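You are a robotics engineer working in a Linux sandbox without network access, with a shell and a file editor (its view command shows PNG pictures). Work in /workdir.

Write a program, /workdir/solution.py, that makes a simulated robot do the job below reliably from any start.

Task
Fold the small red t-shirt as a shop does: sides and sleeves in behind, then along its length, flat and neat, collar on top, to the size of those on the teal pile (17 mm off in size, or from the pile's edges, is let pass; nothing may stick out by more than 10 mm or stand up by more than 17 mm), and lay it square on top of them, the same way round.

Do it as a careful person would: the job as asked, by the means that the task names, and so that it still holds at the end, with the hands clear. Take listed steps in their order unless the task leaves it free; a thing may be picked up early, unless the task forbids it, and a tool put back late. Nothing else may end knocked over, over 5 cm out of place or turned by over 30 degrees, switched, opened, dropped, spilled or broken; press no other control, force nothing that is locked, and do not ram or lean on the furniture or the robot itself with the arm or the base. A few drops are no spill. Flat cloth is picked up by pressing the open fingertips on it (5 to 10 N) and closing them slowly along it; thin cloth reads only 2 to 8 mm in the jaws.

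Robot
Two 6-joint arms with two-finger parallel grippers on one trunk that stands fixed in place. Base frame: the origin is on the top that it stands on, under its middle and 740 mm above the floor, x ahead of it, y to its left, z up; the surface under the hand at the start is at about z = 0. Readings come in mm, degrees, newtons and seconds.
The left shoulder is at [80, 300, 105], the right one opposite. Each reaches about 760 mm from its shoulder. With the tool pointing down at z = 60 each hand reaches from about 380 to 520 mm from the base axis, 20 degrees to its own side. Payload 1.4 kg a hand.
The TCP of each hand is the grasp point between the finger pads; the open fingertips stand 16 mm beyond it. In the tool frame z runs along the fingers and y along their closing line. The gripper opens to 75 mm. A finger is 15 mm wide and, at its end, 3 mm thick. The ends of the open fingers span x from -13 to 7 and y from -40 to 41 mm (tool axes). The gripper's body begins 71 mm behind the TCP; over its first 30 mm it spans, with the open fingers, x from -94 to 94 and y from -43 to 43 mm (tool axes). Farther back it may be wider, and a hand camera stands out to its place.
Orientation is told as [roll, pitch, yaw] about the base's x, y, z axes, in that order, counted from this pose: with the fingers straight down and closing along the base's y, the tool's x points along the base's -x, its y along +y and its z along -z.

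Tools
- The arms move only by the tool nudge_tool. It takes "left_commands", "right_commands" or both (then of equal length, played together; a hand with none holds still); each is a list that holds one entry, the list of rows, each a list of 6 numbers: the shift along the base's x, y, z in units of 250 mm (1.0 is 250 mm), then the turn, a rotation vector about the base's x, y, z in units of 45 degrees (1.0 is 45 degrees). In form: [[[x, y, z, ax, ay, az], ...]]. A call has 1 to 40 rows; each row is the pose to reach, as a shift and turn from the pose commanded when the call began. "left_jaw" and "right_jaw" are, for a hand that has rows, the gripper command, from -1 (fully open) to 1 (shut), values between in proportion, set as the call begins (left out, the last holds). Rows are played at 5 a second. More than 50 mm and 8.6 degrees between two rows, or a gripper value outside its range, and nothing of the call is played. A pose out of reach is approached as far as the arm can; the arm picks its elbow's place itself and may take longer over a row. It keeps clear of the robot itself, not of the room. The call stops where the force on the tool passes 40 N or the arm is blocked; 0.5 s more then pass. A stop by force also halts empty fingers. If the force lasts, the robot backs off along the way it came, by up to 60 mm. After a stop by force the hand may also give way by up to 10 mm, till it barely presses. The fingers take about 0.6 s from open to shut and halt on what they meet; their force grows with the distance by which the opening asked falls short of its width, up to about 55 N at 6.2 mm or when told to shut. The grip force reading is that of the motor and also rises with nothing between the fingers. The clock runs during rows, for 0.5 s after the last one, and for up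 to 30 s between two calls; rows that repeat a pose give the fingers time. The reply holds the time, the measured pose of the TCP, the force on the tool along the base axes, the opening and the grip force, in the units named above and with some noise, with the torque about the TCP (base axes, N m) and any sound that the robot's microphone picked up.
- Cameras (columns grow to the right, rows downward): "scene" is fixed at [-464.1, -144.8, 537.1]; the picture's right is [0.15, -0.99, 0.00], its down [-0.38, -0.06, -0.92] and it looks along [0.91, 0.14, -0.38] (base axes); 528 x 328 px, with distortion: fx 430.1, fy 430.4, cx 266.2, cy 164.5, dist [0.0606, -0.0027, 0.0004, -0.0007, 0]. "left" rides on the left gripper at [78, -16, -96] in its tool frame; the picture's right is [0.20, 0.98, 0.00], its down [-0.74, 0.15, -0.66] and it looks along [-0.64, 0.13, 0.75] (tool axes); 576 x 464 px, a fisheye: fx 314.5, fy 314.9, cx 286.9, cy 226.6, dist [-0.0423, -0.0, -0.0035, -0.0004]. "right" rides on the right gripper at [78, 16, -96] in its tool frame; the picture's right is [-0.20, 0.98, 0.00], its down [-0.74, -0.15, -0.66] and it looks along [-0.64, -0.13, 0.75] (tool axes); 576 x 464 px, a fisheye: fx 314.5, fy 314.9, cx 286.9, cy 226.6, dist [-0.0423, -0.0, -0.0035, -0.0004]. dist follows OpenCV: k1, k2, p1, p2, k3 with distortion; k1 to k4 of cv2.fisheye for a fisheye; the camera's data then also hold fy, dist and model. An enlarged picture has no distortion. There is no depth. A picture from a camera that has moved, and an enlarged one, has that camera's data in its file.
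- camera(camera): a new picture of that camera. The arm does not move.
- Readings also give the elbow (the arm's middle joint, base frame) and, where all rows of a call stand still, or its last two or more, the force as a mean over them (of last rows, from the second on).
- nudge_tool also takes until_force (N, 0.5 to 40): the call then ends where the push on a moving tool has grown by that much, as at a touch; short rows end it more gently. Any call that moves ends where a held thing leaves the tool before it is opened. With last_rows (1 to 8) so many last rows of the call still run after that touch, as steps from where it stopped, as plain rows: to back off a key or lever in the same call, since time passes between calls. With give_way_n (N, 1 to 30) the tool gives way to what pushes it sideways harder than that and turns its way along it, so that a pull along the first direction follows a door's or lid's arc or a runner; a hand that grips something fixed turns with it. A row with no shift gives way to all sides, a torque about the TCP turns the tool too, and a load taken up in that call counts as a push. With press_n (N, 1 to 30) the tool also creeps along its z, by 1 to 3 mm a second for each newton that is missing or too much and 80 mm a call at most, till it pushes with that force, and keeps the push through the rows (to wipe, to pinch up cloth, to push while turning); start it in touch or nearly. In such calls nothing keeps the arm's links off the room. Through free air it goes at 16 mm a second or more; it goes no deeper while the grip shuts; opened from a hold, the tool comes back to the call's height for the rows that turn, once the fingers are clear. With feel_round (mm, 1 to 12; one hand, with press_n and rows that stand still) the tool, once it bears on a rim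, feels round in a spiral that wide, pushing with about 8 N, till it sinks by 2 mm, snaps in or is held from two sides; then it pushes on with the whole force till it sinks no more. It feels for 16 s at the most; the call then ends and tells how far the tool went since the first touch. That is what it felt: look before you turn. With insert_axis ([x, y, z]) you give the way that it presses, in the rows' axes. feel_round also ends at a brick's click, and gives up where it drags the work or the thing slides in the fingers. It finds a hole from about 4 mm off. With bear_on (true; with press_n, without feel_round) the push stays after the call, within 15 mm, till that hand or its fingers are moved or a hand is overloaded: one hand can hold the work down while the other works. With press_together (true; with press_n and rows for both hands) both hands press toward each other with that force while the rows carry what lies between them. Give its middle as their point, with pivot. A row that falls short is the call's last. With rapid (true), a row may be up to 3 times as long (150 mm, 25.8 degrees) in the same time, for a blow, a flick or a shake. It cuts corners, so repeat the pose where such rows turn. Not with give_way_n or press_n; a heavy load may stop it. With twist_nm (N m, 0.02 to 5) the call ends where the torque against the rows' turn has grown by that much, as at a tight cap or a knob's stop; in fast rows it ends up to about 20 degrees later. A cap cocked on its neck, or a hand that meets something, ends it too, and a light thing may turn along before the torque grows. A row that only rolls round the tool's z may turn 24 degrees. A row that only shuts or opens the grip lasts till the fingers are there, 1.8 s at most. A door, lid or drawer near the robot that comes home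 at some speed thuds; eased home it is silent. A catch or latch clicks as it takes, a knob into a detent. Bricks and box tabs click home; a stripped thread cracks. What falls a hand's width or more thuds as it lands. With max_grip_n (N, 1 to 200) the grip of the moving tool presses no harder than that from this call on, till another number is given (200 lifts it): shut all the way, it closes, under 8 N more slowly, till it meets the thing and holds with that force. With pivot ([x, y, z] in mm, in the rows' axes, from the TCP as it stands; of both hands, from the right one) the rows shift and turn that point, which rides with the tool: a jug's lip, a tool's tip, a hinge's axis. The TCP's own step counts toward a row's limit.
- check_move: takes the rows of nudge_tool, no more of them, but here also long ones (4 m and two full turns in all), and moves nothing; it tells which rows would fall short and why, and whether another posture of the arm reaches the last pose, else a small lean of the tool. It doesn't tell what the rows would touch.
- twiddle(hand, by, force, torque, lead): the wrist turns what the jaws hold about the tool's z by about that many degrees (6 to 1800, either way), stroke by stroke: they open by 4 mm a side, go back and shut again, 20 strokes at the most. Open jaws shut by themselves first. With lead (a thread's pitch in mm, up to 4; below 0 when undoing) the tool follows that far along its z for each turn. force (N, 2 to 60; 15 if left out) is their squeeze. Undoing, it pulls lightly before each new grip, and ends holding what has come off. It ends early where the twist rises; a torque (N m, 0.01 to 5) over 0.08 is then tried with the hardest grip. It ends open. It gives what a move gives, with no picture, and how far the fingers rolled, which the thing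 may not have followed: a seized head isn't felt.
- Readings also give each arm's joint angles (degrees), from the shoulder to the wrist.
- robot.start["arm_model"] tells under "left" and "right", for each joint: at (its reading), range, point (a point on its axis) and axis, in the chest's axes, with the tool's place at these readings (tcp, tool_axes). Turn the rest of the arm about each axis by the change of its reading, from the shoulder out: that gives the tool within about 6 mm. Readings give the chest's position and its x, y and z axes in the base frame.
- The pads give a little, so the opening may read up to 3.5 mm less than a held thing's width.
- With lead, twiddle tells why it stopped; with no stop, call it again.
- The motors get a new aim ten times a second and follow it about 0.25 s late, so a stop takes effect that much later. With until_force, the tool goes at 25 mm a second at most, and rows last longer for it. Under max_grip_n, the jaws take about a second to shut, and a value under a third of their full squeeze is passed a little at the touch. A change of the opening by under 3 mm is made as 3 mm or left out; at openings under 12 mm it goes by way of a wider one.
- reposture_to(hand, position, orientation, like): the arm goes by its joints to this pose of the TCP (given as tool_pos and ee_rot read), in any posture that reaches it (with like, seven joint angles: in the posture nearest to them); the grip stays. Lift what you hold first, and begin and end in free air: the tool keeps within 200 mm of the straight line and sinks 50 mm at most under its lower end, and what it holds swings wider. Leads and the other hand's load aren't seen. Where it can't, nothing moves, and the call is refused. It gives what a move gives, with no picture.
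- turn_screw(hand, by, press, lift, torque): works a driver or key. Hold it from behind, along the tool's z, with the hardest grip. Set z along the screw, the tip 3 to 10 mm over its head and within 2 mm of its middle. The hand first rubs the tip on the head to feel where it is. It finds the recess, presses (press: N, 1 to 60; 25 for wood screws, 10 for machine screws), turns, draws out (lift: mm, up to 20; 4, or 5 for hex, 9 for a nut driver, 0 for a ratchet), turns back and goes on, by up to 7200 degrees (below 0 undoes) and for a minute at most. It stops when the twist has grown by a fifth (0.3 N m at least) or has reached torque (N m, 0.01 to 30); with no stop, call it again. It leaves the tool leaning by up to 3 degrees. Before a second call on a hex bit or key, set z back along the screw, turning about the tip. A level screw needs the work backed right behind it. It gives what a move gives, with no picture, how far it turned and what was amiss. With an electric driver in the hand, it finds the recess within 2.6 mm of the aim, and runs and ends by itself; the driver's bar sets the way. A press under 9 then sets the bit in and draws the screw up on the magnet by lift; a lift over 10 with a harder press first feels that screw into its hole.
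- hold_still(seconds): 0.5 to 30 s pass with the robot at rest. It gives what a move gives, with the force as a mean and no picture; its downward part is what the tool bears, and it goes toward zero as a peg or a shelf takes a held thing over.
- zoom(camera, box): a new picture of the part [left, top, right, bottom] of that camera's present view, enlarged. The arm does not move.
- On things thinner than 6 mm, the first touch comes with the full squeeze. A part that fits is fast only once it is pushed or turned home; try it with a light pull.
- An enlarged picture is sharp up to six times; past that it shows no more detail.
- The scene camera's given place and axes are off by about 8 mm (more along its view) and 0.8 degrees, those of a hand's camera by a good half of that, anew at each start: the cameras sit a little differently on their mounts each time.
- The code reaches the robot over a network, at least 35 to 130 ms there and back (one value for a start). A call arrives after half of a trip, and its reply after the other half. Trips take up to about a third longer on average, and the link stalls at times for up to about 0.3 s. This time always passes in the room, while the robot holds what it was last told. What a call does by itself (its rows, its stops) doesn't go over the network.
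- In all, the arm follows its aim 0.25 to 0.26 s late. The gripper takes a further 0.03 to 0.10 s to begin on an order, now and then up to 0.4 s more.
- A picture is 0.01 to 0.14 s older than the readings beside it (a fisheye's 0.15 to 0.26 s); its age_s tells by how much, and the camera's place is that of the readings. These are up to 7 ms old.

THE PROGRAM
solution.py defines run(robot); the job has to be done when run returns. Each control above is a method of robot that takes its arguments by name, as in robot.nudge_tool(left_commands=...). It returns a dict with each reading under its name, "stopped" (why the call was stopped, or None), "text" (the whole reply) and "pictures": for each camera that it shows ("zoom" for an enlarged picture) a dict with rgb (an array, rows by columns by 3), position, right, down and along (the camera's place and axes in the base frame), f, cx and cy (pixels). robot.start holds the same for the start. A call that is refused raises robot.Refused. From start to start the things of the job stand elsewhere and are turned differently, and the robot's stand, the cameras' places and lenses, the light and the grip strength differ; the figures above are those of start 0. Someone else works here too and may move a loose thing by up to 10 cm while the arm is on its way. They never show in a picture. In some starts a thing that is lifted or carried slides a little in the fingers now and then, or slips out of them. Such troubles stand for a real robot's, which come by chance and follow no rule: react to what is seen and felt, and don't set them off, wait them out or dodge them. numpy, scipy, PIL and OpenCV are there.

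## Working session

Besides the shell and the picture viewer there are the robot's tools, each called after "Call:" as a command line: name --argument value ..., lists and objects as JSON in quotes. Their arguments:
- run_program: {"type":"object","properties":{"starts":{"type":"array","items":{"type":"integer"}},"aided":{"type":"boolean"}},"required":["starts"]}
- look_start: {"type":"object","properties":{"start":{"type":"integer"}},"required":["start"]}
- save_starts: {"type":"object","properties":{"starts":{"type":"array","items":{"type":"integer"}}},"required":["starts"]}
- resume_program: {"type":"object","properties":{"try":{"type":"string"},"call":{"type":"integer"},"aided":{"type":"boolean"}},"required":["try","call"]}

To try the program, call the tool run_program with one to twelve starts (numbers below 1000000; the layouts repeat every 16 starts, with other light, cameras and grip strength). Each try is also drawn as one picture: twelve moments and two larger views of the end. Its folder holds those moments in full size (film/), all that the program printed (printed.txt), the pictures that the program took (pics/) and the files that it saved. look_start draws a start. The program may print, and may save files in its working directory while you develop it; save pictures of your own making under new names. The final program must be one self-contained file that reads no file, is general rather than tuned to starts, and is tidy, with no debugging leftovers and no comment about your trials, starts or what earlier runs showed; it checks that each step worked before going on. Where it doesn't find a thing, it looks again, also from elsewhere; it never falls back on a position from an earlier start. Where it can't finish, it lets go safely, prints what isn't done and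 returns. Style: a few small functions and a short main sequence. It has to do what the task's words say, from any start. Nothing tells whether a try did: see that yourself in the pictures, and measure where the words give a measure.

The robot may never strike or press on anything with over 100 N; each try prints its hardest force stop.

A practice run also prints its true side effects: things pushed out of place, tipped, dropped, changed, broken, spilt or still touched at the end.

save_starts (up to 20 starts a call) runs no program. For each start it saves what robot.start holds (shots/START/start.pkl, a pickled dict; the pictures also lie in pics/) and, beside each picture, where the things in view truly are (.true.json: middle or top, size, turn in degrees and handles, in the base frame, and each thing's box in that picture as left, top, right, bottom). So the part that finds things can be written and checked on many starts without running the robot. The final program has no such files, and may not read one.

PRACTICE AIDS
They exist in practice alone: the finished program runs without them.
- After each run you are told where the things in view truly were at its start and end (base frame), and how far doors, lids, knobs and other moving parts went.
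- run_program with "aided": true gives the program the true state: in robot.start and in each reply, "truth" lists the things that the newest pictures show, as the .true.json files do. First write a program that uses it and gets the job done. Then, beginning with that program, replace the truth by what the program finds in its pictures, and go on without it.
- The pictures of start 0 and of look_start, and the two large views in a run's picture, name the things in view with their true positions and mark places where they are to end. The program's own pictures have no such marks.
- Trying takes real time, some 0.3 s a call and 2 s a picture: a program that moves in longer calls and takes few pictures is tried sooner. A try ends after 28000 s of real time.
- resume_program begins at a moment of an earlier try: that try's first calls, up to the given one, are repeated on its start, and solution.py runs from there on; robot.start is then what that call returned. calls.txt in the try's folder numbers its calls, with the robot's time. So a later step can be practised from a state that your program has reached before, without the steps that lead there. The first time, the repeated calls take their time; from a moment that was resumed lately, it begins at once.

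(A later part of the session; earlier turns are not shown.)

```bash
cd /workdir; cat src/a_arm.py src/d_rig.py src/e_grip.py
```

```text
"""Take the red t-shirt from the basket, spread it, fold it and lay it on the teal pile.

Lengths are in mm and angles in degrees. A pose is a (point, axes) pair in the base frame.
"""
import cv2
import numpy as np
from scipy.spatial.transform import Rotation

HANDS = ("left", "right")
SIDE = {"left": 1.0, "right": -1.0}
X, Y, Z = np.eye(3)


class Failed(Exception):
    """A step did not work out."""


class Missed(Failed):
    """The fingers closed on nothing."""


def wrap(angle):
    return (angle + 180) % 360 - 180


def turn(axis, angle):
    x, y, z = axis
    cross = np.array([[0, -z, y], [z, 0, -x], [-y, x, 0]])
    a = np.radians(angle)
    return np.eye(3) + np.sin(a) * cross + (1 - np.cos(a)) * cross @ cross


def unit(v):
    return v / np.linalg.norm(v, axis=-1, keepdims=True)


def heading(v):
    return np.degrees(np.arctan2(v[1], v[0]))


def along(angle):
    return turn(Z, angle)[:2, 0]


def at(xy, z):
    return np.array([xy[0], xy[1], z], float)


# ---------------------------------------------------------------- the arms

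DOWN = np.diag([-1.0, 1.0, -1.0])
FLANGE = turn(Y, 90)
TOOL = np.array([44, 0, 166.3])
LIMITS = np.array([[-148, 173], [-88, 118], [2, 175], [-88, 88], [2, 178], [-118, 118]])
GIVE = np.array([0, 0.04, 0.02, 0.2, 0.5, 0])    # degrees per N m of gravity load
PLAY = np.array([0, 0.37, 0, 0.08, 0.05, 0])     # backlash that this load takes up
TOUCH = 16                                       # the TCP's height with the fingertips on the table


def other(hand):
    return HANDS[hand == "left"]


def base(hand):
    return np.array([60, 300 * SIDE[hand], 105])


def chain(hand, q):
    """The joints' axes, a point on each, and the tool's pose at these joint angles."""
    s = SIDE[hand]
    links = [(-s * Z, q[0], [20, 0, 0]), (Y, q[1], [0, 0, 264]), (Y, q[2] - 90, [245, 0, 60]),
             (Y, q[3], [74, 0, 0]), (s * Z, q[4] - 90, [0, 0, 0]), (-s * X, q[5], FLANGE @ TOOL)]
    p, R, axes, points = base(hand), np.eye(3), [], []
    for axis, angle, link in links:
        axes.append(R @ axis)
        points.append(p)
        R = R @ turn(axis, angle)
        p = p + R @ link
    return np.array(axes), np.array(points), p, R @ FLANGE


def inverse(hand, p, R):
    """Joint angles of a pose, limits aside; None where the arm is too short."""
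    wrist = p - R @ TOOL - base(hand)
    M = turn(Z, -heading(wrist)) @ R @ FLANGE.T
    pitch, yaw = np.arctan2(-M[2, 0], M[0, 0]), np.arcsin(np.clip(M[1, 0], -1, 1))
    roll = np.arctan2(-M[1, 2], M[1, 1])
    out, up = np.hypot(*wrist[:2]) - 20 - 74 * np.cos(pitch), wrist[2] + 74 * np.sin(pitch)
    span, fore = np.hypot(out, up), np.hypot(245, 60)
    if not 60 < span < 264 + fore - 8:
        return None
    shoulder = np.arctan2(out, up) - np.arccos((264 ** 2 + span ** 2 - fore ** 2) / (528 * span))
    elbow = np.pi - np.arccos((264 ** 2 + fore ** 2 - span ** 2) / (528 * fore)) + np.arctan2(60, 245)
    s = SIDE[hand]
    q = np.degrees([0, shoulder, elbow, pitch - shoulder - elbow, s * yaw, -s * roll])
    return q + [-s * heading(wrist), 0, 0, 90, 90, 0]


def clearance(joints):
    """The room between the two arms, each taken as a row of balls from elbow to wrist."""
    radii, balls = np.array([85, 64, 70, 70]), []
    for hand in HANDS:
        _, points, _, R = chain(hand, joints[hand])
        balls.append(np.vstack([points[2:5], points[4] + R @ [0, 0, 36]]))
    return (np.linalg.norm(balls[0][:, None] - balls[1], axis=2) - radii - radii[:, None]).min()


def sag(hand, q):
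    """How far gravity bends each joint beyond its reading."""
    axes, points, _, R = chain(hand, q)
    centres = np.vstack([(points[1:4] + points[2:5]) / 2, points[4] + R @ [0, 0, 20], points[4] + R @ [30, 0, 80]])
    weights = np.outer([11.8, 9.8, 4.4, 3.9, 6.9], -Z / 1000)
    load = np.array([0] + [np.cross(centres[j:] - points[j + 1], weights[j:]).sum(0) @ axes[j + 1] for j in range(5)])
    return GIVE * load + PLAY * np.tanh(load / 0.05)


# ---------------------------------------------------------------- moving and looking

CAMERA = np.array([78, 0, -96])
ABOVE, FARTHER = [-10, 68, 82, 51, 89], [30, 45, 85, 51, 89]
SURVEY = [[5, 0, 80, 70, 80, 30], [6, 2, 73, 81, 54, 91], [-20, -12, 75, 81, 60, 90], [0, 20, 70, 75, 60, 100],
          [10, 28, 65, 40, 75, 0], [15, -25, 90, 70, 95, 0], [-15, -20, 110, 35, 55, 60],
          [-10, 20, 65, 60, 115, -90], [-35, 10, 80, 55, 125, -60], [-65, -15, 79, 81, 75, 99]]
OPEN = 75


class Rig:
    """The robot, with its readings corrected by the calibration."""

    def __init__(self, robot):
        self.robot, self.state = robot, dict(robot.start)
        self.errors = {hand: np.zeros(12) for hand in HANDS}
        self.aim = {hand: np.zeros(3) for hand in HANDS}

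    def reading(self, hand):
        return np.delete(self.state[hand + "_joint angles"], 2)

    def place(self, hand):
        q = self.reading(hand)
        return chain(hand, q + sag(hand, q) + self.errors[hand][:6])[2]

    def holds(self, hand):
        return 0.8 < self.state[hand + "_width"] < 25

    def joints(self, hand, p, R):
        """The readings at which the tool has this pose; None where it can't take it."""
        q = inverse(hand, p, R)
        camera = p + R @ CAMERA
        if q is None or (camera[2] < 260 and np.hypot(*(camera - base(hand))[:2]) < 108):
            return None
        q = q - self.errors[hand][:6]
        return q - sag(hand, q) if np.all((q > LIMITS[:, 0] + 3) & (q < LIMITS[:, 1] - 3)) else None

    def upright(self, hand, stop):
        """The joints for a stop: x, y, z, yaw, and the degrees by which the tool's top tilts toward x and y.

        The tool leans in or out beyond that as little as the reach needs.
        """
        p, yaw, tilt = np.array(stop[:3], float), stop[3], np.r_[stop[4:], 0, 0]
        out = heading(p - base(hand))
        roll = 110 + np.degrees(TOOL[0] / np.hypot(*(p - base(hand))[:2])) / 2
        tilted = Rotation.from_rotvec([-tilt[1], tilt[0], 0], degrees=True).as_matrix()
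        for lean in sorted(range(-39, 112, 3), key=abs):
            for most in roll, roll - 8:
                R = turn(at(along(out - 90), 0), lean) @ tilted @ turn(Z, out + np.clip(yaw - out, -most, most)) @ DOWN
                q = self.joints(hand, p, R)
                if q is not None:
                    return q
        raise Failed(f"the {hand} hand does not reach {p.round()}")

    def nudge(self, rows, jaws=None, **options):
        for hand in rows:
            options[hand + "_commands"] = [np.array(rows[hand], float).tolist()]
            if jaws is not None:
                options[hand + "_jaw"] = 1 - 2 * jaws / OPEN
        self.state.update(self.robot.nudge_tool(**options))

    def stay(self, hands, rows=1, **options):
        self.nudge({hand: np.zeros((rows, 6)) for hand in hands}, **options)

    def follow(self, routes, step=45, **options):
        """Play equally long lists of joint angles, in rows no longer than step."""
        hands = list(routes)
        stops = np.array([[self.reading(hand), *routes[hand]] for hand in hands]).swapaxes(0, 1)
        poses = [[chain(hand, q)[2:] for hand, q in zip(hands, stops[0])]]
        for a, b in zip(stops, stops[1:]):
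            for count in range(1, 200):
                part = [[chain(hand, q)[2:] for hand, q in zip(hands, a + (b - a) * (k + 1) / count)] for k in range(count)]
                if all(np.linalg.norm(p - p0) < step and np.trace(R @ R0.T) > 1 + 2 * np.cos(np.radians(8.3))
                       for before, after in zip(poses[-1:] + part, part) for (p0, R0), (p, R) in zip(before, after)):
                    break
            poses += part
        for first in range(0, len(poses) - 1, 40):
            self.nudge({hand: [np.r_[(row[n][0] - poses[first][n][0]) / 250,
                                     Rotation.from_matrix(row[n][1] @ poses[first][n][1].T).as_rotvec(degrees=True) / 45]
                               for row in poses[first + 1:first + 41]] for n, hand in enumerate(hands)}, **options)
            if self.state["stopped"]:
                raise Failed(self.state["stopped"])
        for hand, (p, _) in zip(hands, poses[-1]):
            if np.linalg.norm(self.state[hand + "_tool_pos"] - p) > 60:
                raise Failed(f"the {hand} arm stopped short of {p.round()}")

    def go(self, paths, **options):
        """Move the hands together from stop to stop, by their joints."""
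        self.follow({hand: [self.upright(hand, stop) for stop in path] for hand, path in paths.items()}, **options)
        self.aim.update({hand: np.r_[path[-1], 0, 0][3:6] for hand, path in paths.items()})

    def carry(self, paths, step=45, **options):
        """The same along straight legs."""
        stops = np.array([[np.r_[self.place(hand), self.aim[hand]], *(np.r_[stop, 0, 0][:6] for stop in path)]
                          for hand, path in paths.items()]).swapaxes(0, 1)
        counts = np.linalg.norm(np.diff(stops, axis=0)[..., :3], axis=2).max(1) // (step - 5) + 1
        fine = np.vstack([np.linspace(a, b, int(count) + 1)[1:] for a, b, count in zip(stops, stops[1:], counts)])
        self.go(dict(zip(paths, fine.swapaxes(0, 1))), step=step, **options)

    def photo(self, hand):
        picture = self.robot.camera(camera=hand)["pictures"][hand]
        return Photo(hand, self.reading(hand), picture).place(self.errors[hand])

    def look(self, postures):
        """Pictures from these joint angles, with the hands open."""
        self.follow({hand: [q, q, q] for hand, q in postures.items()}, jaws=OPEN)
        return [self.photo(hand) for hand in postures]

    def look_at(self, hand, target, swings=(-50, -25, 0)):
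        """Pictures from high above this point, which lies in the part of the view that the fingers leave clear."""
        self.withdraw([other(hand)])
        swing = -45 - SIDE[hand] * heading(at(target, 0) - base(hand))
        return [photo for more in swings for photo in self.look({hand: [np.clip(swing + more, -135, 10), *ABOVE]})]

    def withdraw(self, hands):
        """Take these hands up and out of the way."""
        for hand in hands:
            if np.abs(self.reading(hand)[1:] - ABOVE).max() > 6 or self.reading(hand)[0] > -30:
                self.follow({hand: [[-35, *ABOVE]]})

    def search(self, hand, near, find):
        """The frame of a thing that is expected near this point; if it is not seen there, the hand looks all round."""
        for swings in (-50, -25, 0), range(-85, 36, 24):
            found = find(self.look_at(hand, near, swings))
            if found:
                return found
        raise Failed(f"{find.__name__} sees nothing")


def calibrate(rig):
    """Look round with both hands and work out from the pictures how far the readings are off."""
    photos = [photo for q in SURVEY for photo in rig.look({hand: q for hand in HANDS})]
    rows = match_features(photos)
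    if len(rows) < 300:
        raise Failed("the pictures show too little to calibrate the arms")
    fit_errors(photos, rows)
    rig.errors = fit_errors(photos, rows + 3 * match_grain(photos))[0]


# ---------------------------------------------------------------- pinching cloth

def overview(rig, z=4):
    shirt = Shirt(rig.look({hand: [3, *ABOVE] for hand in HANDS}), z)
    if len(shirt.points) < 2000:
        raise Failed("the shirt is not on the table")
    return shirt


def grip_at(rig, hand, spot, closing, twist=0.0, tilt=(0, 0)):
    """The stop for a pinch that closes nearly along this heading, with both fingertips on the table and room to twist."""
    out, options = heading(at(spot, 0) - base(hand)), []
    for roll in range(-114, 115, 3):
        stop = np.r_[spot, TOUCH, out + roll, tilt]
        try:
            R = chain(hand, rig.upright(hand, stop) + rig.errors[hand][:6])[3]
        except Failed:
            continue
        askew = abs((out + roll - closing) % 180 - 90)
        uneven = abs(R[2, 1] + np.radians(along(out + roll + 90) @ tilt))
        options.append((askew + 500 * max(uneven - 0.04, 0) + 0.3 * max(abs(roll + twist) - 90, 0) + 60 * (1 + R[2, 2]), stop))
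    if not options:
        raise Failed(f"the {hand} hand does not reach {spot.round()}")
    return min(options, key=lambda option: option[0])[1]


def grip_pair(rig, grip):
    """Both hands' stops grip(hand, lean), with the least lean that keeps the arms apart."""
    for lean in 8, 16, 23, 30:
        grips = {hand: grip(hand, lean) for hand in HANDS}
        if grips["left"][1] - grips["right"][1] > 100 and clearance({hand: rig.upright(hand, grips[hand]) for hand in HANDS}) > 55:
            return grips
    raise Failed("the arms would meet")


def raised(hand, stop, z):
    """This stop at another height; high up, also far enough ahead of the arm's own base."""
    x, y = base(hand)[:2]
    ahead = x + np.sqrt(max(0, 215 ** 2 - (stop[1] - y) ** 2)) if z > 100 else 0
    return np.r_[max(stop[0], ahead), stop[1], z, stop[3:]]


def aside(hand, stop):
    """A stop well above this one, on the hand's own side of the table."""
    return raised(hand, np.r_[stop[0], SIDE[hand] * max(SIDE[hand] * stop[1], 155), stop[2:]], max(stop[2], 170))


def press(rig, hands, force):
    """Press the fingertips down till they sink no farther."""
    for _ in range(5):
        before = {hand: rig.place(hand)[2] for hand in hands}
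        rig.stay(hands, rows=4, press_n=force)
        if all(before[hand] - rig.place(hand)[2] < 2 for hand in hands):
            break


def pinch(rig, grips, opening=44, height=0):
    """Press the open fingertips on cloth of about this height at these stops, and close them."""
    rig.withdraw(set(HANDS) - set(grips))
    rig.go({hand: [aside(hand, stop), raised(hand, stop, 110 + height), raised(hand, stop, 65 + height)] for hand, stop in grips.items()}, jaws=opening)
    rig.carry({hand: [stop + np.r_[(10 + height) * np.tan(np.radians(stop[4:])), 10 + height, 0, 0, 0]] for hand, stop in grips.items()}, step=30)
    press(rig, grips, 6)
    rig.stay(grips, jaws=0, press_n=6)
    if not all(map(rig.holds, grips)):
        let_go(rig, grips)
        raise Missed("the fingers closed on nothing")


def check_hold(rig, hands):
    for hand in hands:
        if not rig.holds(hand):
            raise Failed(f"the cloth slipped from the {hand} hand")


def let_go(rig, hands, opening=40, away=None):
    """Open the fingers and draw them out along their length, or by this shift."""
    rig.stay(hands, jaws=opening)
    stops = {hand: np.r_[rig.place(hand) + (-35 * chain(hand, rig.reading(hand))[3][:, 2] if away is None else away), rig.aim[hand]] for hand in hands}
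    rig.carry({hand: [stop, raised(hand, stop, max(stop[2] + 20, 110)), aside(hand, stop)] for hand, stop in stops.items()})


def insist(step, rig, *arguments):
    """Do a step; where its pinch misses, do it again with a fresh look and the pinch farther in."""
    for deeper in 0, 4, 9:
        try:
            return step(rig, *arguments, deeper)
        except Missed:
            note("   MISSED")
            continue
    raise Failed("the fingers keep missing the cloth")


def release(rig):
    """After a failure: put down what hangs from a hand, and open both."""
    holding = [hand for hand in HANDS if rig.holds(hand) and rig.place(hand)[2] > 110]
    if len(holding) == 2:
        rig.stay(["left"], jaws=OPEN)
        rig.carry({"left": [aside("left", np.r_[rig.place("left") + [0, 90, 30], rig.aim["left"]])]})
    if holding:
        rig.withdraw([other(holding[-1])])
        trail(rig, holding[-1], 1)
    low = [hand for hand in HANDS if rig.place(hand)[2] < 160]
    if low:
        let_go(rig, low)
    return bool(holding)
```

```bash
cd /workdir; cat src/f_things.py src/g_spread.py src/i_main.py src/z_dev.py
```

```text
# ---------------------------------------------------------------- moving basket and pile

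UNLOADING, PARKING = Frame((232, -268), 0), Frame((232, -322), 0)


def slide_basket(rig, basket, goal):
    """Take the basket by its right wall and slide it to the goal frame."""
    grip, end = (frame(0, 4 - BASKET[1] / 2) for frame in (basket, goal))
    rig.go({"right": [(*grip, z, basket.angle) for z in (190, 140)]}, jaws=52)
    rig.carry({"right": [(*grip, RIM - 12, basket.angle)]}, step=30)
    rig.stay(["right"], jaws=0)
    if rig.holds("right"):
        for _ in range(2):
            rig.carry({"right": [(*end, RIM - 12, goal.angle)]}, step=25)
    rig.stay(["right"], jaws=44)
    rig.carry({"right": [(*rig.place("right")[:2], 190, *rig.aim["right"])]})


def move_basket(rig, near, goal):
    """Bring the basket to the goal frame. Returns where it stood."""
    home = basket = rig.search("right", near, find_basket)
    for _ in range(4):
        if basket.near(goal, 20, 10):
            return home
        if not basket.near(goal, 45, 20):
            home = basket
        try:
            slide_basket(rig, basket, goal)
        except Failed:
            let_go(rig, ["right"])
        basket = rig.search("right", goal.origin, find_basket)
    raise Failed("the basket would not move")


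def push_pile(rig, pile, side, goal):
    """Push the pile's lowest shirt toward its heading plus side with the open fingertips, as near to the goal frame as one push gets it."""
    hand = HANDS[bool(side > 0 and pile.origin[1] < 130)]
    length = min((goal.origin - pile.origin) @ along(pile.angle + side), 600 if hand == "left" else 190 - pile.origin[1])
    twist = np.clip(wrap(goal.angle - pile.angle), -length / 6, length / 6)
    course = Frame(pile.origin, pile.angle + side + twist / 2)
    end = course(length, np.clip(course.local(goal.origin)[1], -length / 5, length / 5))
    reach = PILE[side // 90 % 2] / 2 + 9
    flip = 180 * (along(course.angle) @ (course(length / 2 - reach, 0) - base(hand)[:2]) < 0)

    def stop(done, gap, z):
        now = Frame(pile.origin + done * (end - pile.origin), pile.angle + side + done * twist)
        return np.r_[now(-reach - gap, -200 * twist / length), z, wrap(now.angle + flip), -17 * along(now.angle)]

    low = TOUCH + 4
    rig.withdraw([other(hand)])
    rig.go({hand: [raised(hand, stop(0, 26, 0), 190), stop(0, 26, 100)]}, jaws=OPEN)
    rig.carry({hand: [stop(0, 24, low + 4), stop(0, 8, low)]}, step=25)
    for done in np.linspace(0, 1, int(length // 110) + 2)[1:]:
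        rig.carry({hand: [stop(done, 0, low)]}, step=22)
    rig.carry({hand: [stop(1, 25, low + 4), stop(1, 36, 100), raised(hand, stop(1, 36, 0), 190)]})
    return end


def next_push(pile, goal, distance):
    """The side and the aim of the next push. Pushes along y keep to a lane that is clear of the left arm's base."""
    (x, y), (dx, dy) = pile.origin, goal.origin - pile.origin
    lane = 365 + 0.35 * (560 - y)
    if dy < -200 and y > 400 and x < lane - 20:
        return 0, Frame((lane, y), 0)
    if abs(dy) > distance or abs(dx) <= distance:
        early = abs(dy) > 290
        stage = max(x + dx, min(x, 330)), y + dy - early * (150 if dy > 0 else -215)
        return int(90 * np.sign(dy)), Frame(stage, 0 if early else goal.angle)
    if dx > 0 and y < 150:
        return 90, Frame((goal.origin[0], 190), 0)
    return 180 * int(dx < 0), goal


def move_pile(rig, find, near, goal, distance, angle):
    """Push the pile to the goal frame. Returns where it is."""
    pile = rig.search("left", near, find)
    for _ in range(8):
        side, stage = next_push(pile, goal, distance)
        if pile.near(goal, distance, angle) or (stage.origin - pile.origin) @ along(pile.angle + side) < 8:
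            break
        pile = rig.search("left", push_pile(rig, pile, side, stage), find)
    if not pile.near(goal, 1.6 * distance, 1.6 * angle):
        raise Failed("the pile would not move")
    return pile


def return_pile(rig, find, pile, home):
    """Push the pile back to where it stood, as nearly as the left arm's base leaves room for the hand."""
    goal = Frame(home.origin + [np.clip(240 - home.origin[0], 0, 20), 0], home.angle - np.clip(home.angle / 3, -10, 10))
    return move_pile(rig, find, pile.origin, goal, 15, 8)


def clear_pile(rig, near):
    """Push the pile to the left if it is in the way of the spread shirt. Returns where it stood and where it is."""
    pile = rig.search("left", near, find_pile)
    if pile.origin[1] > 420:
        return pile, pile
    return pile, rig.search("left", push_pile(rig, pile, 90, Frame(pile(0, 465 - pile.origin[1]), 0)), find_pile)


# ---------------------------------------------------------------- spreading the shirt

MIDDLE, NEAR = 0, 150    # the shirt is laid out about this y, up to this x


def trail(rig, hand, way):
    """Let the shirt hang from this hand and draw it out across the table, leftward for way = 1."""
    here, s = rig.place(hand), SIDE[hand]
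    path = [(400, -220 * way, 570), (420, -120 * way, 440), (420, 60 * way, 250), (410, 220 * way, 90)]
    if way == s:
        path[:2] = [(400, -100 * way, 540), (420, -50 * way, 420)]
    rig.carry({hand: [raised(hand, np.r_[here, rig.aim[hand]], max(200, here[2]))] + [(*p, heading(p - base(hand))) for p in path]})
    check_hold(rig, [hand])
    let_go(rig, [hand])


def take_out(rig, deeper):
    """Lift the shirt by the tip that sticks out of the heap, clear of the basket's wall, and draw it out."""
    photos = rig.look_at("right", UNLOADING.origin)
    basket, shirt = find_basket(photos) or UNLOADING, Shirt(photos, 20)
    if len(shirt.points) < 2000:
        raise Failed("the shirt is not in the basket")
    spot, out = shirt.flap()
    room = BASKET / 2 - 46 - deeper
    spot = basket(*np.clip(basket.local(spot), -room, room))
    pinch(rig, {"right": grip_at(rig, "right", spot, out + 90, tilt=25 * along(out))}, 40, 5)
    trail(rig, "right", 1)


def lay_out(rig, yaws, neatly):
    """Draw the shirt taut between the hands, let it hang beyond the table's far edge, and draw it onto the table."""
    def move(*legs):
        rig.carry({hand: [(x, MIDDLE + SIDE[hand] * width / 2, z, yaws[hand], 0, SIDE[hand] * np.clip((330 - width) / 3, 0, 25))
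                          for x, width, z in legs] for hand in HANDS})
        check_hold(rig, HANDS)
        return np.linalg.norm(rig.place("left") - rig.place("right"))

    span = np.clip(np.linalg.norm(rig.place("left") - rig.place("right")) - 15, 230, 420)
    span = move((400, span, 260), (560, span, 420))
    for _ in range(7):
        before, span = span, move((560, span + 44, 420))
        if span < before + 24:
            break
    note("   TAUT", round(before), round(span))
    span = 0.98 * span - 6
    legs = (640, span, 410), (640, span, 200), (500, span, 100)
    if neatly:
        move(*legs, (260, span, 60), (NEAR + 10, min(span, 310), TOUCH + 14))
        let_go(rig, HANDS, 40, np.array([-22, 0, 22]))
    else:
        move(*legs, (300, min(span, 440), 110), (NEAR - 6, min(span, 290), 75))
        let_go(rig, HANDS)


def lay_by_tips(rig, tips, deeper):
    """Pinch across these (spot, heading) tips and lay the shirt out with them pointing apart."""
    twists = {hand: wrap(90 * SIDE[hand] - out) for hand, (_, out) in tips.items()}

    def grip(hand, lean):
        spot, out = tips[hand]
        return grip_at(rig, hand, spot - deeper * along(out), out + 90, twists[hand], (lean - 8) * along(out))

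    grips = grip_pair(rig, grip)
    pinch(rig, grips)
    lay_out(rig, {hand: grips[hand][3] + twists[hand] for hand in HANDS}, False)


def lay_by_hem(rig, shirt, hem, deeper):
    """Pinch the hem's corners and lay the shirt out from them."""
    facing = 1 if abs(hem.angle) < 90 else -1
    twist = wrap(90 - 90 * facing - hem.angle)

    def grip(hand, lean):
        side = facing * SIDE[hand]
        spot = shirt.edge(shirt.corner(hem, side) + hem.axes @ [40, -24 * side], hem.angle + 180) + hem.axes @ [10 + deeper, 0]
        return grip_at(rig, hand, spot, hem.angle, twist, hem.axes @ [-6, lean * side])

    grips = grip_pair(rig, grip)
    pinch(rig, grips, 28 + 2 * deeper)
    lay_out(rig, {hand: grips[hand][3] + twist for hand in HANDS}, True)


def draw_out(rig, shirt, hand, deeper):
    """Lift the shirt by its outermost tip on this hand's side, so that it untwists, and draw it out leftward."""
    spot, out = shirt.tip(shirt.points @ along(100 * SIDE[hand]))
    pinch(rig, {hand: grip_at(rig, hand, spot - deeper * along(out), out + 90)})
    trail(rig, hand, 1)


def better_hold(rig, past, deeper):
    """One step toward a flat shirt. The past steps, and this one, are "drawn out", "by tips", "by hem", "stuck" or "flat"."""
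    shirt = overview(rig)
    fit, frame = fit_outline(shirt.mask)
    hem = None if past[-1] == "drawn out" else frame if fit > 0.45 else shirt.hem()
    note("   FIT", past[-1], round(fit, 2), hem and I([*hem.origin, hem.angle]), shirt.shows_print, len(shirt.points) * 4)
    if fit > 0.45 and shirt.shows_print or past[-1] == "stuck":
        draw_out(rig, shirt, HANDS[bool(shirt.points[:, 1].mean() < 120)], deeper)
    elif fit > 0.85 - 0.04 * past[-4:-1].count("by hem") and abs(frame.angle) < 10 and abs(frame.origin[0] - NEAR) < 30:
        return "flat"
    elif hem and abs(abs(hem.angle) - 90) > 45 and past[-4:] != 4 * ["by hem"]:
        lay_by_hem(rig, shirt, hem, deeper)
        return "by hem"
    elif "drawn out" not in past[-4:]:
        draw_out(rig, shirt, "left", deeper)
    else:
        if hem or past[-1] == "drawn out":
            longest = max(range(45, 136, 5), key=lambda angle: np.ptp(shirt.points @ along(angle)))
            tips = {hand: shirt.tip(SIDE[hand] * shirt.points @ along(longest)) for hand in HANDS}
        else:
            tips, apex = {hand: shirt.tip(shirt.points @ along(115 * SIDE[hand])) for hand in HANDS}, shirt.tip(shirt.points[:, 0])
            tips[min(HANDS, key=lambda hand: np.linalg.norm(tips[hand][0] - apex[0]))] = apex
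        lay_by_tips(rig, tips, deeper)
        return "by tips"
    return "drawn out"


def spread(rig):
    """Lay the shirt out again and again by better corners till it lies flat, face down, with its hem toward the robot."""
    past = ["drawn out"]
    for _ in range(SPREADS):
        try:
            past.append(insist(better_hold, rig, past))
        except Failed as failure:
            note("   FAILED", failure)
            past.append("drawn out" if release(rig) else "stuck")
        if past[-1] == "flat":
            return
    raise Failed("the shirt would not lie flat")


# ---------------------------------------------------------------- the job

SPREADS, LUMP = 9, 36
import os
_k = int(os.getcwd().split("start")[-1]) if "start" in os.getcwd() else 0
V = {"arc": (115, 150, 185)[_k % 3], "hem": 184, "chest": 186, "second": (14, 28)[_k // 2 % 2], "lift": (45, 80)[_k % 2], "wad": (32, 42)[_k // 4 % 2], "pat": _k // 3 % 2,
     1: dict(hem_u=60, hem_du=0, u=285, du=8, open=28), -1: dict(hem_u=60, hem_du=0, u=300, du=8, open=28)}


def run(robot):
    rig = Rig(robot)
    calibrate(rig)
    basket_home = move_basket(rig, (330, -170), UNLOADING)
    pile_home, pile = clear_pile(rig, (290, 500))
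    insist(take_out, rig)
    move_basket(rig, UNLOADING.origin, PARKING)
    spread(rig)
    fold_sides(rig)
    spots = lumps(close_look(rig), 0, 30)
    if V["pat"]:
        pat(rig, spots[:4], 0)
    insist(fold_across, rig)
    pat(rig, lumps(close_look(rig), 0, LUMP)[:6], 0)
    lumps(close_look(rig), 0, LUMP)
    pile = stack(rig, pile)
    pile = return_pile(rig, find_stack, pile, pile_home)
    pat(rig, lumps(rig.look_at("left", pile.origin, (-50, -33, -16, 1)), PILE_TOP, LUMP)[:6], PILE_TOP)
    lumps(rig.look_at("left", pile.origin, (-50, -33, -16, 1)), PILE_TOP, LUMP)
    move_basket(rig, PARKING.origin, basket_home)
    rig.withdraw(HANDS)


# ================= development harness
import os, pickle, time, traceback, inspect
START = int(os.getcwd().split("start")[-1])
_log = open("log.txt", "w"); _recs = []; _t0 = time.time(); _n = [0]
def I(v): return ",".join(str(int(round(x))) for x in v)
def note(*a): print(*a, file=_log, flush=True)
def _where(): return "/".join(f.function for f in inspect.stack(0)[::-1] if f.filename.endswith("solution.py") and f.function[0] not in "_<" and f.function not in ("run", "follow", "look", "go", "carry", "stay", "photo", "nudge"))
def _truth(r):
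    for t in r.get("truth") or []:
        if "red" in t["name"]: return t
_nudge, _photo, _run = Rig.nudge, Rig.photo, run
SCENE = True
def _nt(t):
    if t: note("   truth", *[I(c) for c in t["own_corners"]], "neck", I(t["neck"]), "open", t["lies_open"], "top", t["top_z"])
def _save(rec):
    with open("recs.pkl", "ab") as f: pickle.dump(rec, f)
def _nudge2(self, rows, jaws=None, **o):
    t = time.time(); _n[0] += 1; _nudge(self, rows, jaws, **o); r = self.state
    note(f"#{_n[0]} t={r['time']:.0f} real {time.time()-t:.0f}/{time.time()-_t0:.0f} {_where()} n={len(list(rows.values())[0])}",
         *[f"| {h[0]} {I(self.place(h))} {I(r[h+'_ee_rot'])} F{I(r[h+'_force'])} w{r[h+'_width']:.1f} g{r[h+'_grip_force']:.0f}" for h in rows], r["stopped"] or "")
    ex = [l for l in r["text"].split("\n") if not l.startswith(("time", "left_", "right_", "chest", "left joints", "right joints", "stops so"))]
    if ex: note("   TEXT", str(ex)[:300])
    if SCENE and any(self.holds(h) for h in HANDS) and max(self.place(h)[2] for h in HANDS if self.holds(h)) > 60 and "pinch" not in _where() and len(list(rows.values())[0]) > 1:
        _n[0] += 1; p = self.robot.camera(camera="scene"); _save(dict(n=_n[0], scene=cv2.imencode(".jpg", p["pictures"]["scene"]["rgb"])[1], where=_where(), truth=_truth(p))); _nt(_truth(p))
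def _photo2(self, hand):
    _n[0] += 1; r = self.robot.camera(camera=hand); pic = dict(r["pictures"][hand])
    photo = Photo(hand, self.reading(hand), pic).place(self.errors[hand])
    pic["rgb"] = cv2.imencode(".png", pic["rgb"])[1]
    _save(dict(n=_n[0], hand=hand, q=photo.q, pic=pic, errors=self.errors, where=_where(), truth=r.get("truth"), places={h: self.place(h) for h in HANDS}))
    t = _truth(r)
    if "calibrate" not in _where(): _nt(t)
    return photo
_pinch, _let_go = pinch, let_go
def _close(rig, hands, tag):
    for h in hands:
        _n[0] += 1; p = rig.robot.camera(camera=h); _save(dict(n=_n[0], close=cv2.imencode(".jpg", p["pictures"][h]["rgb"])[1], hand=h, tag=tag, where=_where(), truth=_truth(p)))
    _nt(_truth(p))
def pinch(rig, grips, *a, **k):
    _save(dict(n=_n[0], grips={h: (g[:2], g[3]) for h, g in grips.items()})); _pinch(rig, grips, *a, **k)
    if SCENE and any(w in _where() for w in ("fold", "stack", "hem", "flip")): _close(rig, grips, "pinched")
def let_go(rig, hands, *a, **k):
    if SCENE and any(w in _where() for w in ("fold", "stack", "hem", "flip")): _close(rig, hands, "placed")
    _let_go(rig, hands, *a, **k)
Rig.nudge, Rig.photo = _nudge2, _photo2
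def run(robot):
    try: _run(robot)
    except Exception as e: note('EXC', repr(e), [f'{f.name}:{f.lineno}' for f in traceback.extract_tb(e.__traceback__)]); print("EXC", repr(e)[:100])
```

```bash
cd /workdir; cat src/h_fold.py src/c_find.py
```

```text
# ---------------------------------------------------------------- folding the sides in

PACK_LENGTH, COLLAR_AT = 226, 66
HEM_AT = 66    # the x to which the hem is drawn, so that the shoulders lie on the table


def turn_over(rig, hand, spot, out, goal, opening, height=14):
    """Pinch the edge at this spot, which faces this heading, carry it over in an arc to the goal, and let go."""
    inward = (4 - opening / 2) * along(out)
    pinch(rig, {hand: grip_at(rig, hand, spot + inward, out, tilt=6 * along(out))}, opening)
    start, (yaw, *tilt) = rig.place(hand)[:2], rig.aim[hand]
    way = goal - start + (opening / 2 - 12) * along(out)
    path = [(*start + way * (1 - np.cos(np.pi * k)) / 2, TOUCH + height * k + 0.35 * np.linalg.norm(way) * np.sin(np.pi * k),
             yaw, *tilt + 41 * k * unit(way)) for k in np.linspace(0, 1, 9)[1:]]
    rig.carry({hand: path}, step=32)
    rig.carry({hand: path[-1:]})
    check_hold(rig, [hand])
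    let_go(rig, [hand], 28, at(35 * unit(way), 18))


def fold_corner(rig, frame, side, deeper):
    shirt, p = overview(rig, 5), V[side]
    out = frame.angle + 90 * side
    spot = shirt.edge(frame(p["hem_u"], 100 * side), out)
    u, v = frame.local(spot)
    line = side * V["hem"] / 2
    note("   CORNER", "spot", I([u, v]), "line", round(line))
    if abs(side * v - HALF[0, 1]) > 25:
        raise Failed("the shirt has shifted")
    turn_over(rig, HANDS[side < 0], spot, out, frame(u + p["hem_du"], 2 * line - v), 28 + 2 * deeper)


def fold_sleeve(rig, frame, side, deeper):
    shirt, p = overview(rig, 5), V[side]
    out = frame.angle + 105 * side
    spot = shirt.edge(frame(p["u"] + 17, 130 * side), out)
    u, v = frame.local(spot)
    line = side * V["chest"] / 2
    note("   SLEEVE", "spot", I([u, v]), "line", round(line))
    turn_over(rig, HANDS[side < 0], spot, out, frame(u + p["du"], 2 * line - side * max(abs(v), 185)), p["open"] + 2 * deeper, 14 if side > 0 else V["second"])


def pinch_end(rig, way, opening, deeper):
    """Pinch both corners of the far end (way = 1) or the near end (way = -1).

    Returns the frame between the hands, half their distance, and the length of the cloth.
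    """
    shirt = overview(rig, 8)
    frame = shirt.axis()
    u, v = frame.local(shirt.points).T
    grips, last = {}, (way * u).max()
    note("   STRIP", I([np.ptp(u), np.ptp(v)]), I(frame.origin), round(frame.angle), "edges", *[I([v[abs(u - a) < 3].max(), v[abs(u - a) < 3].min()]) for a in np.linspace(u.min() + 25, u.max() - 45, 6)])
    length = np.ptp(u)
    for hand in HANDS:
        s = SIDE[hand]
        v = s * max(s * frame.local(shirt.edge(frame(way * (last - 50), 0), frame.angle + 90 * s))[1] - 13 - deeper, 72)
        u = frame.local(shirt.edge(frame(way * (last - 80), v - 8 * s), frame.angle + 90 - 90 * way))[0] - way * (opening / 2 - 7 + deeper)
        grips[hand] = np.r_[frame(u, v), TOUCH, frame.angle - 90 * s, frame.axes @ [6 * way, 25 * s]]
    pinch(rig, grips, opening + deeper, 6)
    left, right = (rig.place(hand)[:2] for hand in HANDS)
    return Frame((left + right) / 2, frame.angle), np.linalg.norm(left - right) / 2, length


def sweep(rig, frame, half, legs, step=32):
    """Carry both hands, half their distance to either side of the frame's u axis, through these (u, z, lean toward u)."""
    rig.carry({hand: [(*frame(u, SIDE[hand] * max(half, 74)), z, frame.angle - 90 * SIDE[hand], *frame.axes @ [lean, 25 * SIDE[hand]]) for u, z, lean in legs]
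               for hand in HANDS}, step=step)
    check_hold(rig, HANDS)


def draw_in(rig, deeper):
    """Draw the shirt toward the robot by its folded hem."""
    half = pinch_end(rig, -1, 30, deeper)[1] + 5
    sweep(rig, Frame((HEM_AT, MIDDLE), 0), half, [(10, TOUCH + 14, 8)], 20)
    let_go(rig, HANDS, 30, np.array([4, 0, 40]))


def fold_sides(rig):
    frame = fit_outline(overview(rig).mask)[1]
    for side in 1, -1:
        insist(fold_corner, rig, frame, side)
        insist(fold_sleeve, rig, frame, side)
    insist(draw_in, rig)


# ---------------------------------------------------------------- onto the pile

def fold_across(rig, deeper):
    """Lift the strip by its shoulders and turn its upper part over the lower one, toward the robot."""
    _, half, length = pinch_end(rig, 1, 40, deeper)
    start = COLLAR_AT + 2 * PACK_LENGTH + 6
    lane, arc = Frame((0, MIDDLE), 0), V["arc"]
    for legs in ([(start, TOUCH + 20, 0), (start - 8, 70, 0), (start - 45, 135, -5)], [(start - 110, arc, -10)], [(start - 220, arc - 10, -10)],
                 [(COLLAR_AT + 90, min(arc - 20, 100), -8)], [(COLLAR_AT + 26, 56, -2)], [(COLLAR_AT + 26, 46, -2)]):
        sweep(rig, lane, half + 8, legs)
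    let_go(rig, HANDS, 28, np.array([-6, 0, 35]))


def draw_onto(rig, pile, deeper):
    """Take the folded shirt by its fold and draw it up onto the pile, which stands just beyond."""
    hold, half, length = pinch_end(rig, 1, V["wad"], deeper)
    sweep(rig, hold, half + 6, [(-5, 60, 0), (0, PILE_TOP + V["lift"], 0)], 25)
    for legs in [(-80, V["lift"], 0), (0, V["lift"], 0)], [(length / 2 - 30, 48, 0)], [(length / 2 - 8, 34, 0)], [(length / 2 - 8, 30, 0)]:
        sweep(rig, pile, half + 6, [(u, PILE_TOP + z, lean) for u, z, lean in legs], 22)
    let_go(rig, HANDS, 30, at(8 * along(pile.angle), 34))


def close_look(rig):
    return [photo for q in ([12, *ABOVE], [3, *ABOVE], [0, *FARTHER]) for photo in rig.look({hand: q for hand in HANDS})]


def lumps(photos, floor, limit):
    """The spots at which the shirt stands higher than this above what it lies on, highest first."""
    shirt, found = Shirt(photos, floor + 20), []
    centre, size = (shirt.points.min(0) + shirt.points.max(0)) / 2, np.ptp(shirt.points, axis=0)
    points = grid(centre, size, 0)[..., :2]
    height = heights(photos, centre, size, floor + np.arange(0, 72, 1.5)) - floor
    cells = np.round((points - TABLE[0, 0, :2]) / 2).astype(int)
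    height *= depth_in(shirt.mask)[cells[..., 0], cells[..., 1]] > 16
    note("   PACK", I(centre), I(size), "height", I(np.percentile(height[height > 0], [10, 50, 90, 99, 100])))
    while height.max() > limit:
        found.append(points[np.unravel_index(height.argmax(), height.shape)])
        height[np.linalg.norm(points - found[-1], axis=-1) < 42] = 0
    return found


def pat(rig, spots, floor):
    """Press the cloth flat at these spots."""
    for hand in HANDS:
        stops = [np.r_[max(x, 115), y, 0, heading(at([x, y], 0) - base(hand)) - 20 * SIDE[hand]] for x, y in spots
                 if HANDS[bool(y < 0)] == hand and np.hypot(x - 80, y - 300) > 220]
        if not stops:
            continue
        rig.withdraw([other(hand)])
        rig.go({hand: [raised(hand, stops[0], 190)]}, jaws=30)
        for stop in stops:
            rig.carry({hand: [np.r_[stop[:2], floor + z, stop[3]] for z in (85, 36)]})
            rig.stay([hand], rows=4, press_n=8)
            rig.carry({hand: [np.r_[stop[:2], floor + 85, stop[3]]]})
        rig.carry({hand: [raised(hand, stops[-1], 190)]})


def stack(rig, pile):
    """Bring the pile up to the folded shirt, and lay that on top. Returns where the pile is."""
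    shirt = overview(rig, 18)
    pack = shirt.axis()
    goal = Frame(pack(pack.local(shirt.points)[:, 0].max() + 36 + PILE[0] / 2, 0), pack.angle)
    note("   GOAL", I([*goal.origin, goal.angle]))
    if goal.origin[0] > 475:
        raise Failed("the folded shirt leaves no room for the pile")
    pile = move_pile(rig, find_pile, pile.origin, goal, 14, 6)
    insist(draw_onto, rig, pile)
    lumps(close_look(rig), PILE_TOP, 99)
    return pile


# ---------------------------------------------------------------- basket and pile

BASKET, RIM, RIM_CONTRAST = np.array([215.0, 233.0]), 55, 0.025
PILE, PILE_TOP = np.array([229.0, 189.0]), 42


class Frame:
    """Level axes: u along a heading from an origin, v to its left."""

    def __init__(self, origin, angle):
        self.origin, self.angle, self.axes = np.array(origin, float), wrap(angle), turn(Z, angle)[:2, :2]

    def __call__(self, u, v):
        return self.origin + self.axes @ [u, v]

    def local(self, points):
        return (points[..., :2] - self.origin) @ self.axes

    def near(self, other, distance, angle):
        return np.linalg.norm(self.origin - other.origin) < distance and abs(wrap(self.angle - other.angle)) < angle


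def find_basket(photos):
    """The frame of the rim, a thin light ridge on all four sides; None if it is not in view."""
    points, total, count = grid((320, -200), (700, 820), RIM), 0, 1e-6
    for photo in photos:
        rgb, clear = photo.sample(points)
        clear &= ~is_red(rgb) & (unit(photo.eye - points)[..., 2] > 0.7)
        light = np.log(rgb.sum(-1) + 30) * clear
        total += clear * np.clip(light - cv2.GaussianBlur(light, (0, 0), 3) / (cv2.GaussianBlur(clear * 1.0, (0, 0), 3) + 1e-6), -0.1, 0.1)
        count += clear
    relief, local, best = (total / count).astype(np.float32), grid((0, 0), (322, 322), 0)[..., :2] + 1, (RIM_CONTRAST, None)
    for yaw in range(-44, 45, 2):
        u, v = np.moveaxis(Frame((0, 0), yaw).local(local), -1, 0)
        walls = []
        for out, aside, size in (u, v, BASKET[0]), (-u, v, BASKET[0]), (v, u, BASKET[1]), (-v, u, BASKET[1]):
            depth = np.where(np.abs(aside) < 88, size / 2 - out, -99)
            band = np.exp(-(depth / 3.5) ** 2) - np.exp(-((np.abs(depth) - 10) / 7) ** 2) / 4
            walls.append(cv2.matchTemplate(relief, band.astype(np.float32), cv2.TM_CCORR) / band[band > 0].sum())
        fit = np.average(np.sort(walls, axis=0), axis=0, weights=(3, 3, 1, 1))
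        r, c = np.unravel_index(fit.argmax(), fit.shape)
        if fit[r, c] > best[0]:
            best = fit[r, c], Frame(points[r + 80, c + 80, :2], yaw)
    note("   BASKET", round(float(best[0]), 3), best[1] and I([*best[1].origin, best[1].angle]))
    return best[1]


def find_pile(photos, test=is_teal, z=PILE_TOP - 10):
    """The frame of the pile, with u from its collar to its fold; None if it is not in full view."""
    points = grid((320, 320), (700, 1100), z)
    top = patch(vote(photos, points, test)[0])
    if not top.any():
        return None
    centre, size, yaw = cv2.minAreaRect(points[top][:, :2].astype(np.float32))
    note("   PILE", I(centre), round((yaw + 45) % 90 - 45), I(size))
    if np.abs(np.sort(size)[::-1] - PILE).max() > 35:
        return None
    return Frame(centre, (yaw + 45) % 90 - 45)


def find_stack(photos):
    """The same with the red shirt on top."""
    return find_pile(photos, lambda rgb: is_teal(rgb) | is_red(rgb), PILE_TOP + 10)


# ---------------------------------------------------------------- the shirt's outline

VIEW = (350, 40), (640, 1080)
TABLE = grid(*VIEW, 0)
HALF = np.array([(0, 160), (266, 160), (255, 180), (362, 205), (405, 122), (430, 55), (418, 0)], float)
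OUTLINE = np.vstack([HALF, HALF[-2::-1] * [1, -1]])    # u from the hem to the collar, v to the left of that


class Shirt:
    """The red cloth as these pictures show it at this height."""

    def __init__(self, photos, z=4):
        red = vote(photos, grid(*VIEW, z), is_red)[0]
        self.mask = patch(red)
        self.points = TABLE[self.mask][:, :2]
        self.shows_print = np.count_nonzero(cv2.erode(self.mask.astype(np.uint8), np.ones((7, 7))) & ~red) > 150

    def tip(self, far):
        """The spot at which to pinch the tip where far is greatest, and the heading in which that tip points."""
        tip = self.points[far.argmax()]
        away = np.linalg.norm(self.points - tip, axis=1)
        return self.points[away < 32].mean(0), heading(tip - self.points[away < 70].mean(0))

    def flap(self):
        """The tip that sticks out farthest from the bulk of the cloth."""
        depth = depth_in(self.mask)
        return self.tip(-depth_in(depth >= min(44, 0.7 * depth.max()))[self.mask])

    def edge(self, start, angle):
        """The point where the cloth ends on the way from start along this heading."""
        u, v = Frame(start, angle).local(self.points).T
        return start + along(angle) * (u[np.abs(v) < 5].max(initial=0) + 1)

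    def corner(self, hem, side):
        """The hem's corner on this side of its frame."""
        u, v = hem.local(self.points).T
        return self.points[(side * v - u - 99 * (u > 70)).argmax()]

    def axis(self):
        """The frame of the line that runs away from the robot along the middle of the folded cloth."""
        x = self.points[:, 0]
        slope = np.polyfit(*self.points[np.abs(x - x.mean()) < 0.35 * np.ptp(x)].T, 1)[0]
        return Frame(self.points.mean(0), heading([1, slope]))

    def hem(self):
        """The frame of a stretch of the outline that runs like the hem and the two sides; None if there is none."""
        outline = cv2.findContours(self.mask.astype(np.uint8), cv2.RETR_EXTERNAL, cv2.CHAIN_APPROX_NONE)[0][0]
        columns, rows = cv2.approxPolyDP(outline, 2, True)[:, 0].T
        outline = np.append(TABLE[rows, columns, :2] @ [1, 1j], TABLE[rows[0], columns[0], :2] @ [1, 1j])
        run, best = np.r_[0, np.cumsum(np.abs(np.diff(outline)))], (12.5, None)
        for width in (290, 305, 320):
            way = np.linspace(0, 280 + width, 60)
            model = np.interp(way, [0, 140, 140 + width, 280 + width], np.array([140, 0, 0, 140]) + 0.5j * width * np.array([1, 1, -1, -1]))
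            parts = np.interp(np.arange(0, run[-1], 4)[:, None] + way, run, outline, period=run[-1])
            turns = np.exp(1j * np.angle(parts @ (model - model.mean()).conj()))
            origins = parts - turns[:, None] * model
            k = origins.std(1).argmin()
            if origins[k].std() < best[0]:
                best = origins[k].std(), Frame((origins[k].mean().real, origins[k].mean().imag), np.angle(turns[k], deg=True))
        return best[1]


def depth_in(mask, step=2.0):
    """How far each cell lies inside the mask; below zero outside it."""
    inside, outside = (cv2.distanceTransform(m.astype(np.uint8), cv2.DIST_L2, 5) for m in (mask, ~mask))
    return step * np.where(mask, inside - 0.5, 0.5 - outside)


def shape_depth(points, frame):
    """How far each of a grid's points lies inside the flat shirt in this frame."""
    corners = (OUTLINE @ frame.axes.T + frame.origin - points[0, 0, :2]) / (points[1, 0, 0] - points[0, 0, 0])
    mask = cv2.fillPoly(np.zeros(points.shape[:2], np.uint8), [np.round(16 * corners[:, ::-1]).astype(np.int32)], 1, shift=4)
    return depth_in(mask > 0, points[1, 0, 0] - points[0, 0, 0])


def fit_outline(mask, part=lambda u, v: True, about=0.0):
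    """The frame in which this part of the flat shirt's outline best follows the mask's edge, and how well (up to 1)."""
    points, best = grid((2, 2), (964, 964), 0, 4.0), (-1, None)
    image = np.pad(cv2.resize(mask.astype(np.float32), None, fx=0.5, fy=0.5, interpolation=cv2.INTER_AREA), 120)

    def trial(angle):
        frame = Frame((0, 0), angle)
        depth = shape_depth(points, frame)
        edge = depth * np.exp(-(depth / 12) ** 2) * part(*np.moveaxis(frame.local(points), -1, 0))
        fit = cv2.matchTemplate(image, edge.astype(np.float32), cv2.TM_CCORR) / edge[edge > 0].sum()
        r, c = np.unravel_index(fit.argmax(), fit.shape)
        return fit[r, c], Frame(TABLE[0, 0, :2] + [4 * r + 1, 4 * c + 1], angle)

    best = max(map(trial, about + np.arange(-18, 19, 6)), key=lambda t: t[0])
    return max(map(trial, best[1].angle + np.arange(-4, 4.1, 0.5)), key=lambda t: t[0])


def heights(photos, centre, size, levels):
    """The height of the cloth over a grid: the level at which its weave looks alike in all pictures."""
    likeness = []
    for z in levels:
        weaves = []
        for photo in photos:
            rgb, clear = photo.sample(grid(centre, size, z))
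            light = np.log(rgb.sum(-1) + 20)
            weave = cv2.GaussianBlur(light, (0, 0), 0.5) - cv2.GaussianBlur(light, (0, 0), 2.5)
            weaves.append(clear * weave / np.sqrt(cv2.GaussianBlur(weave ** 2, (0, 0), 2) + 2e-5))
        likeness.append(cv2.GaussianBlur(sum(weaves) ** 2 - sum(weave ** 2 for weave in weaves), (0, 0), 4))
    return cv2.medianBlur(levels[np.argmax(likeness, 0)].astype(np.float32), 5)
```

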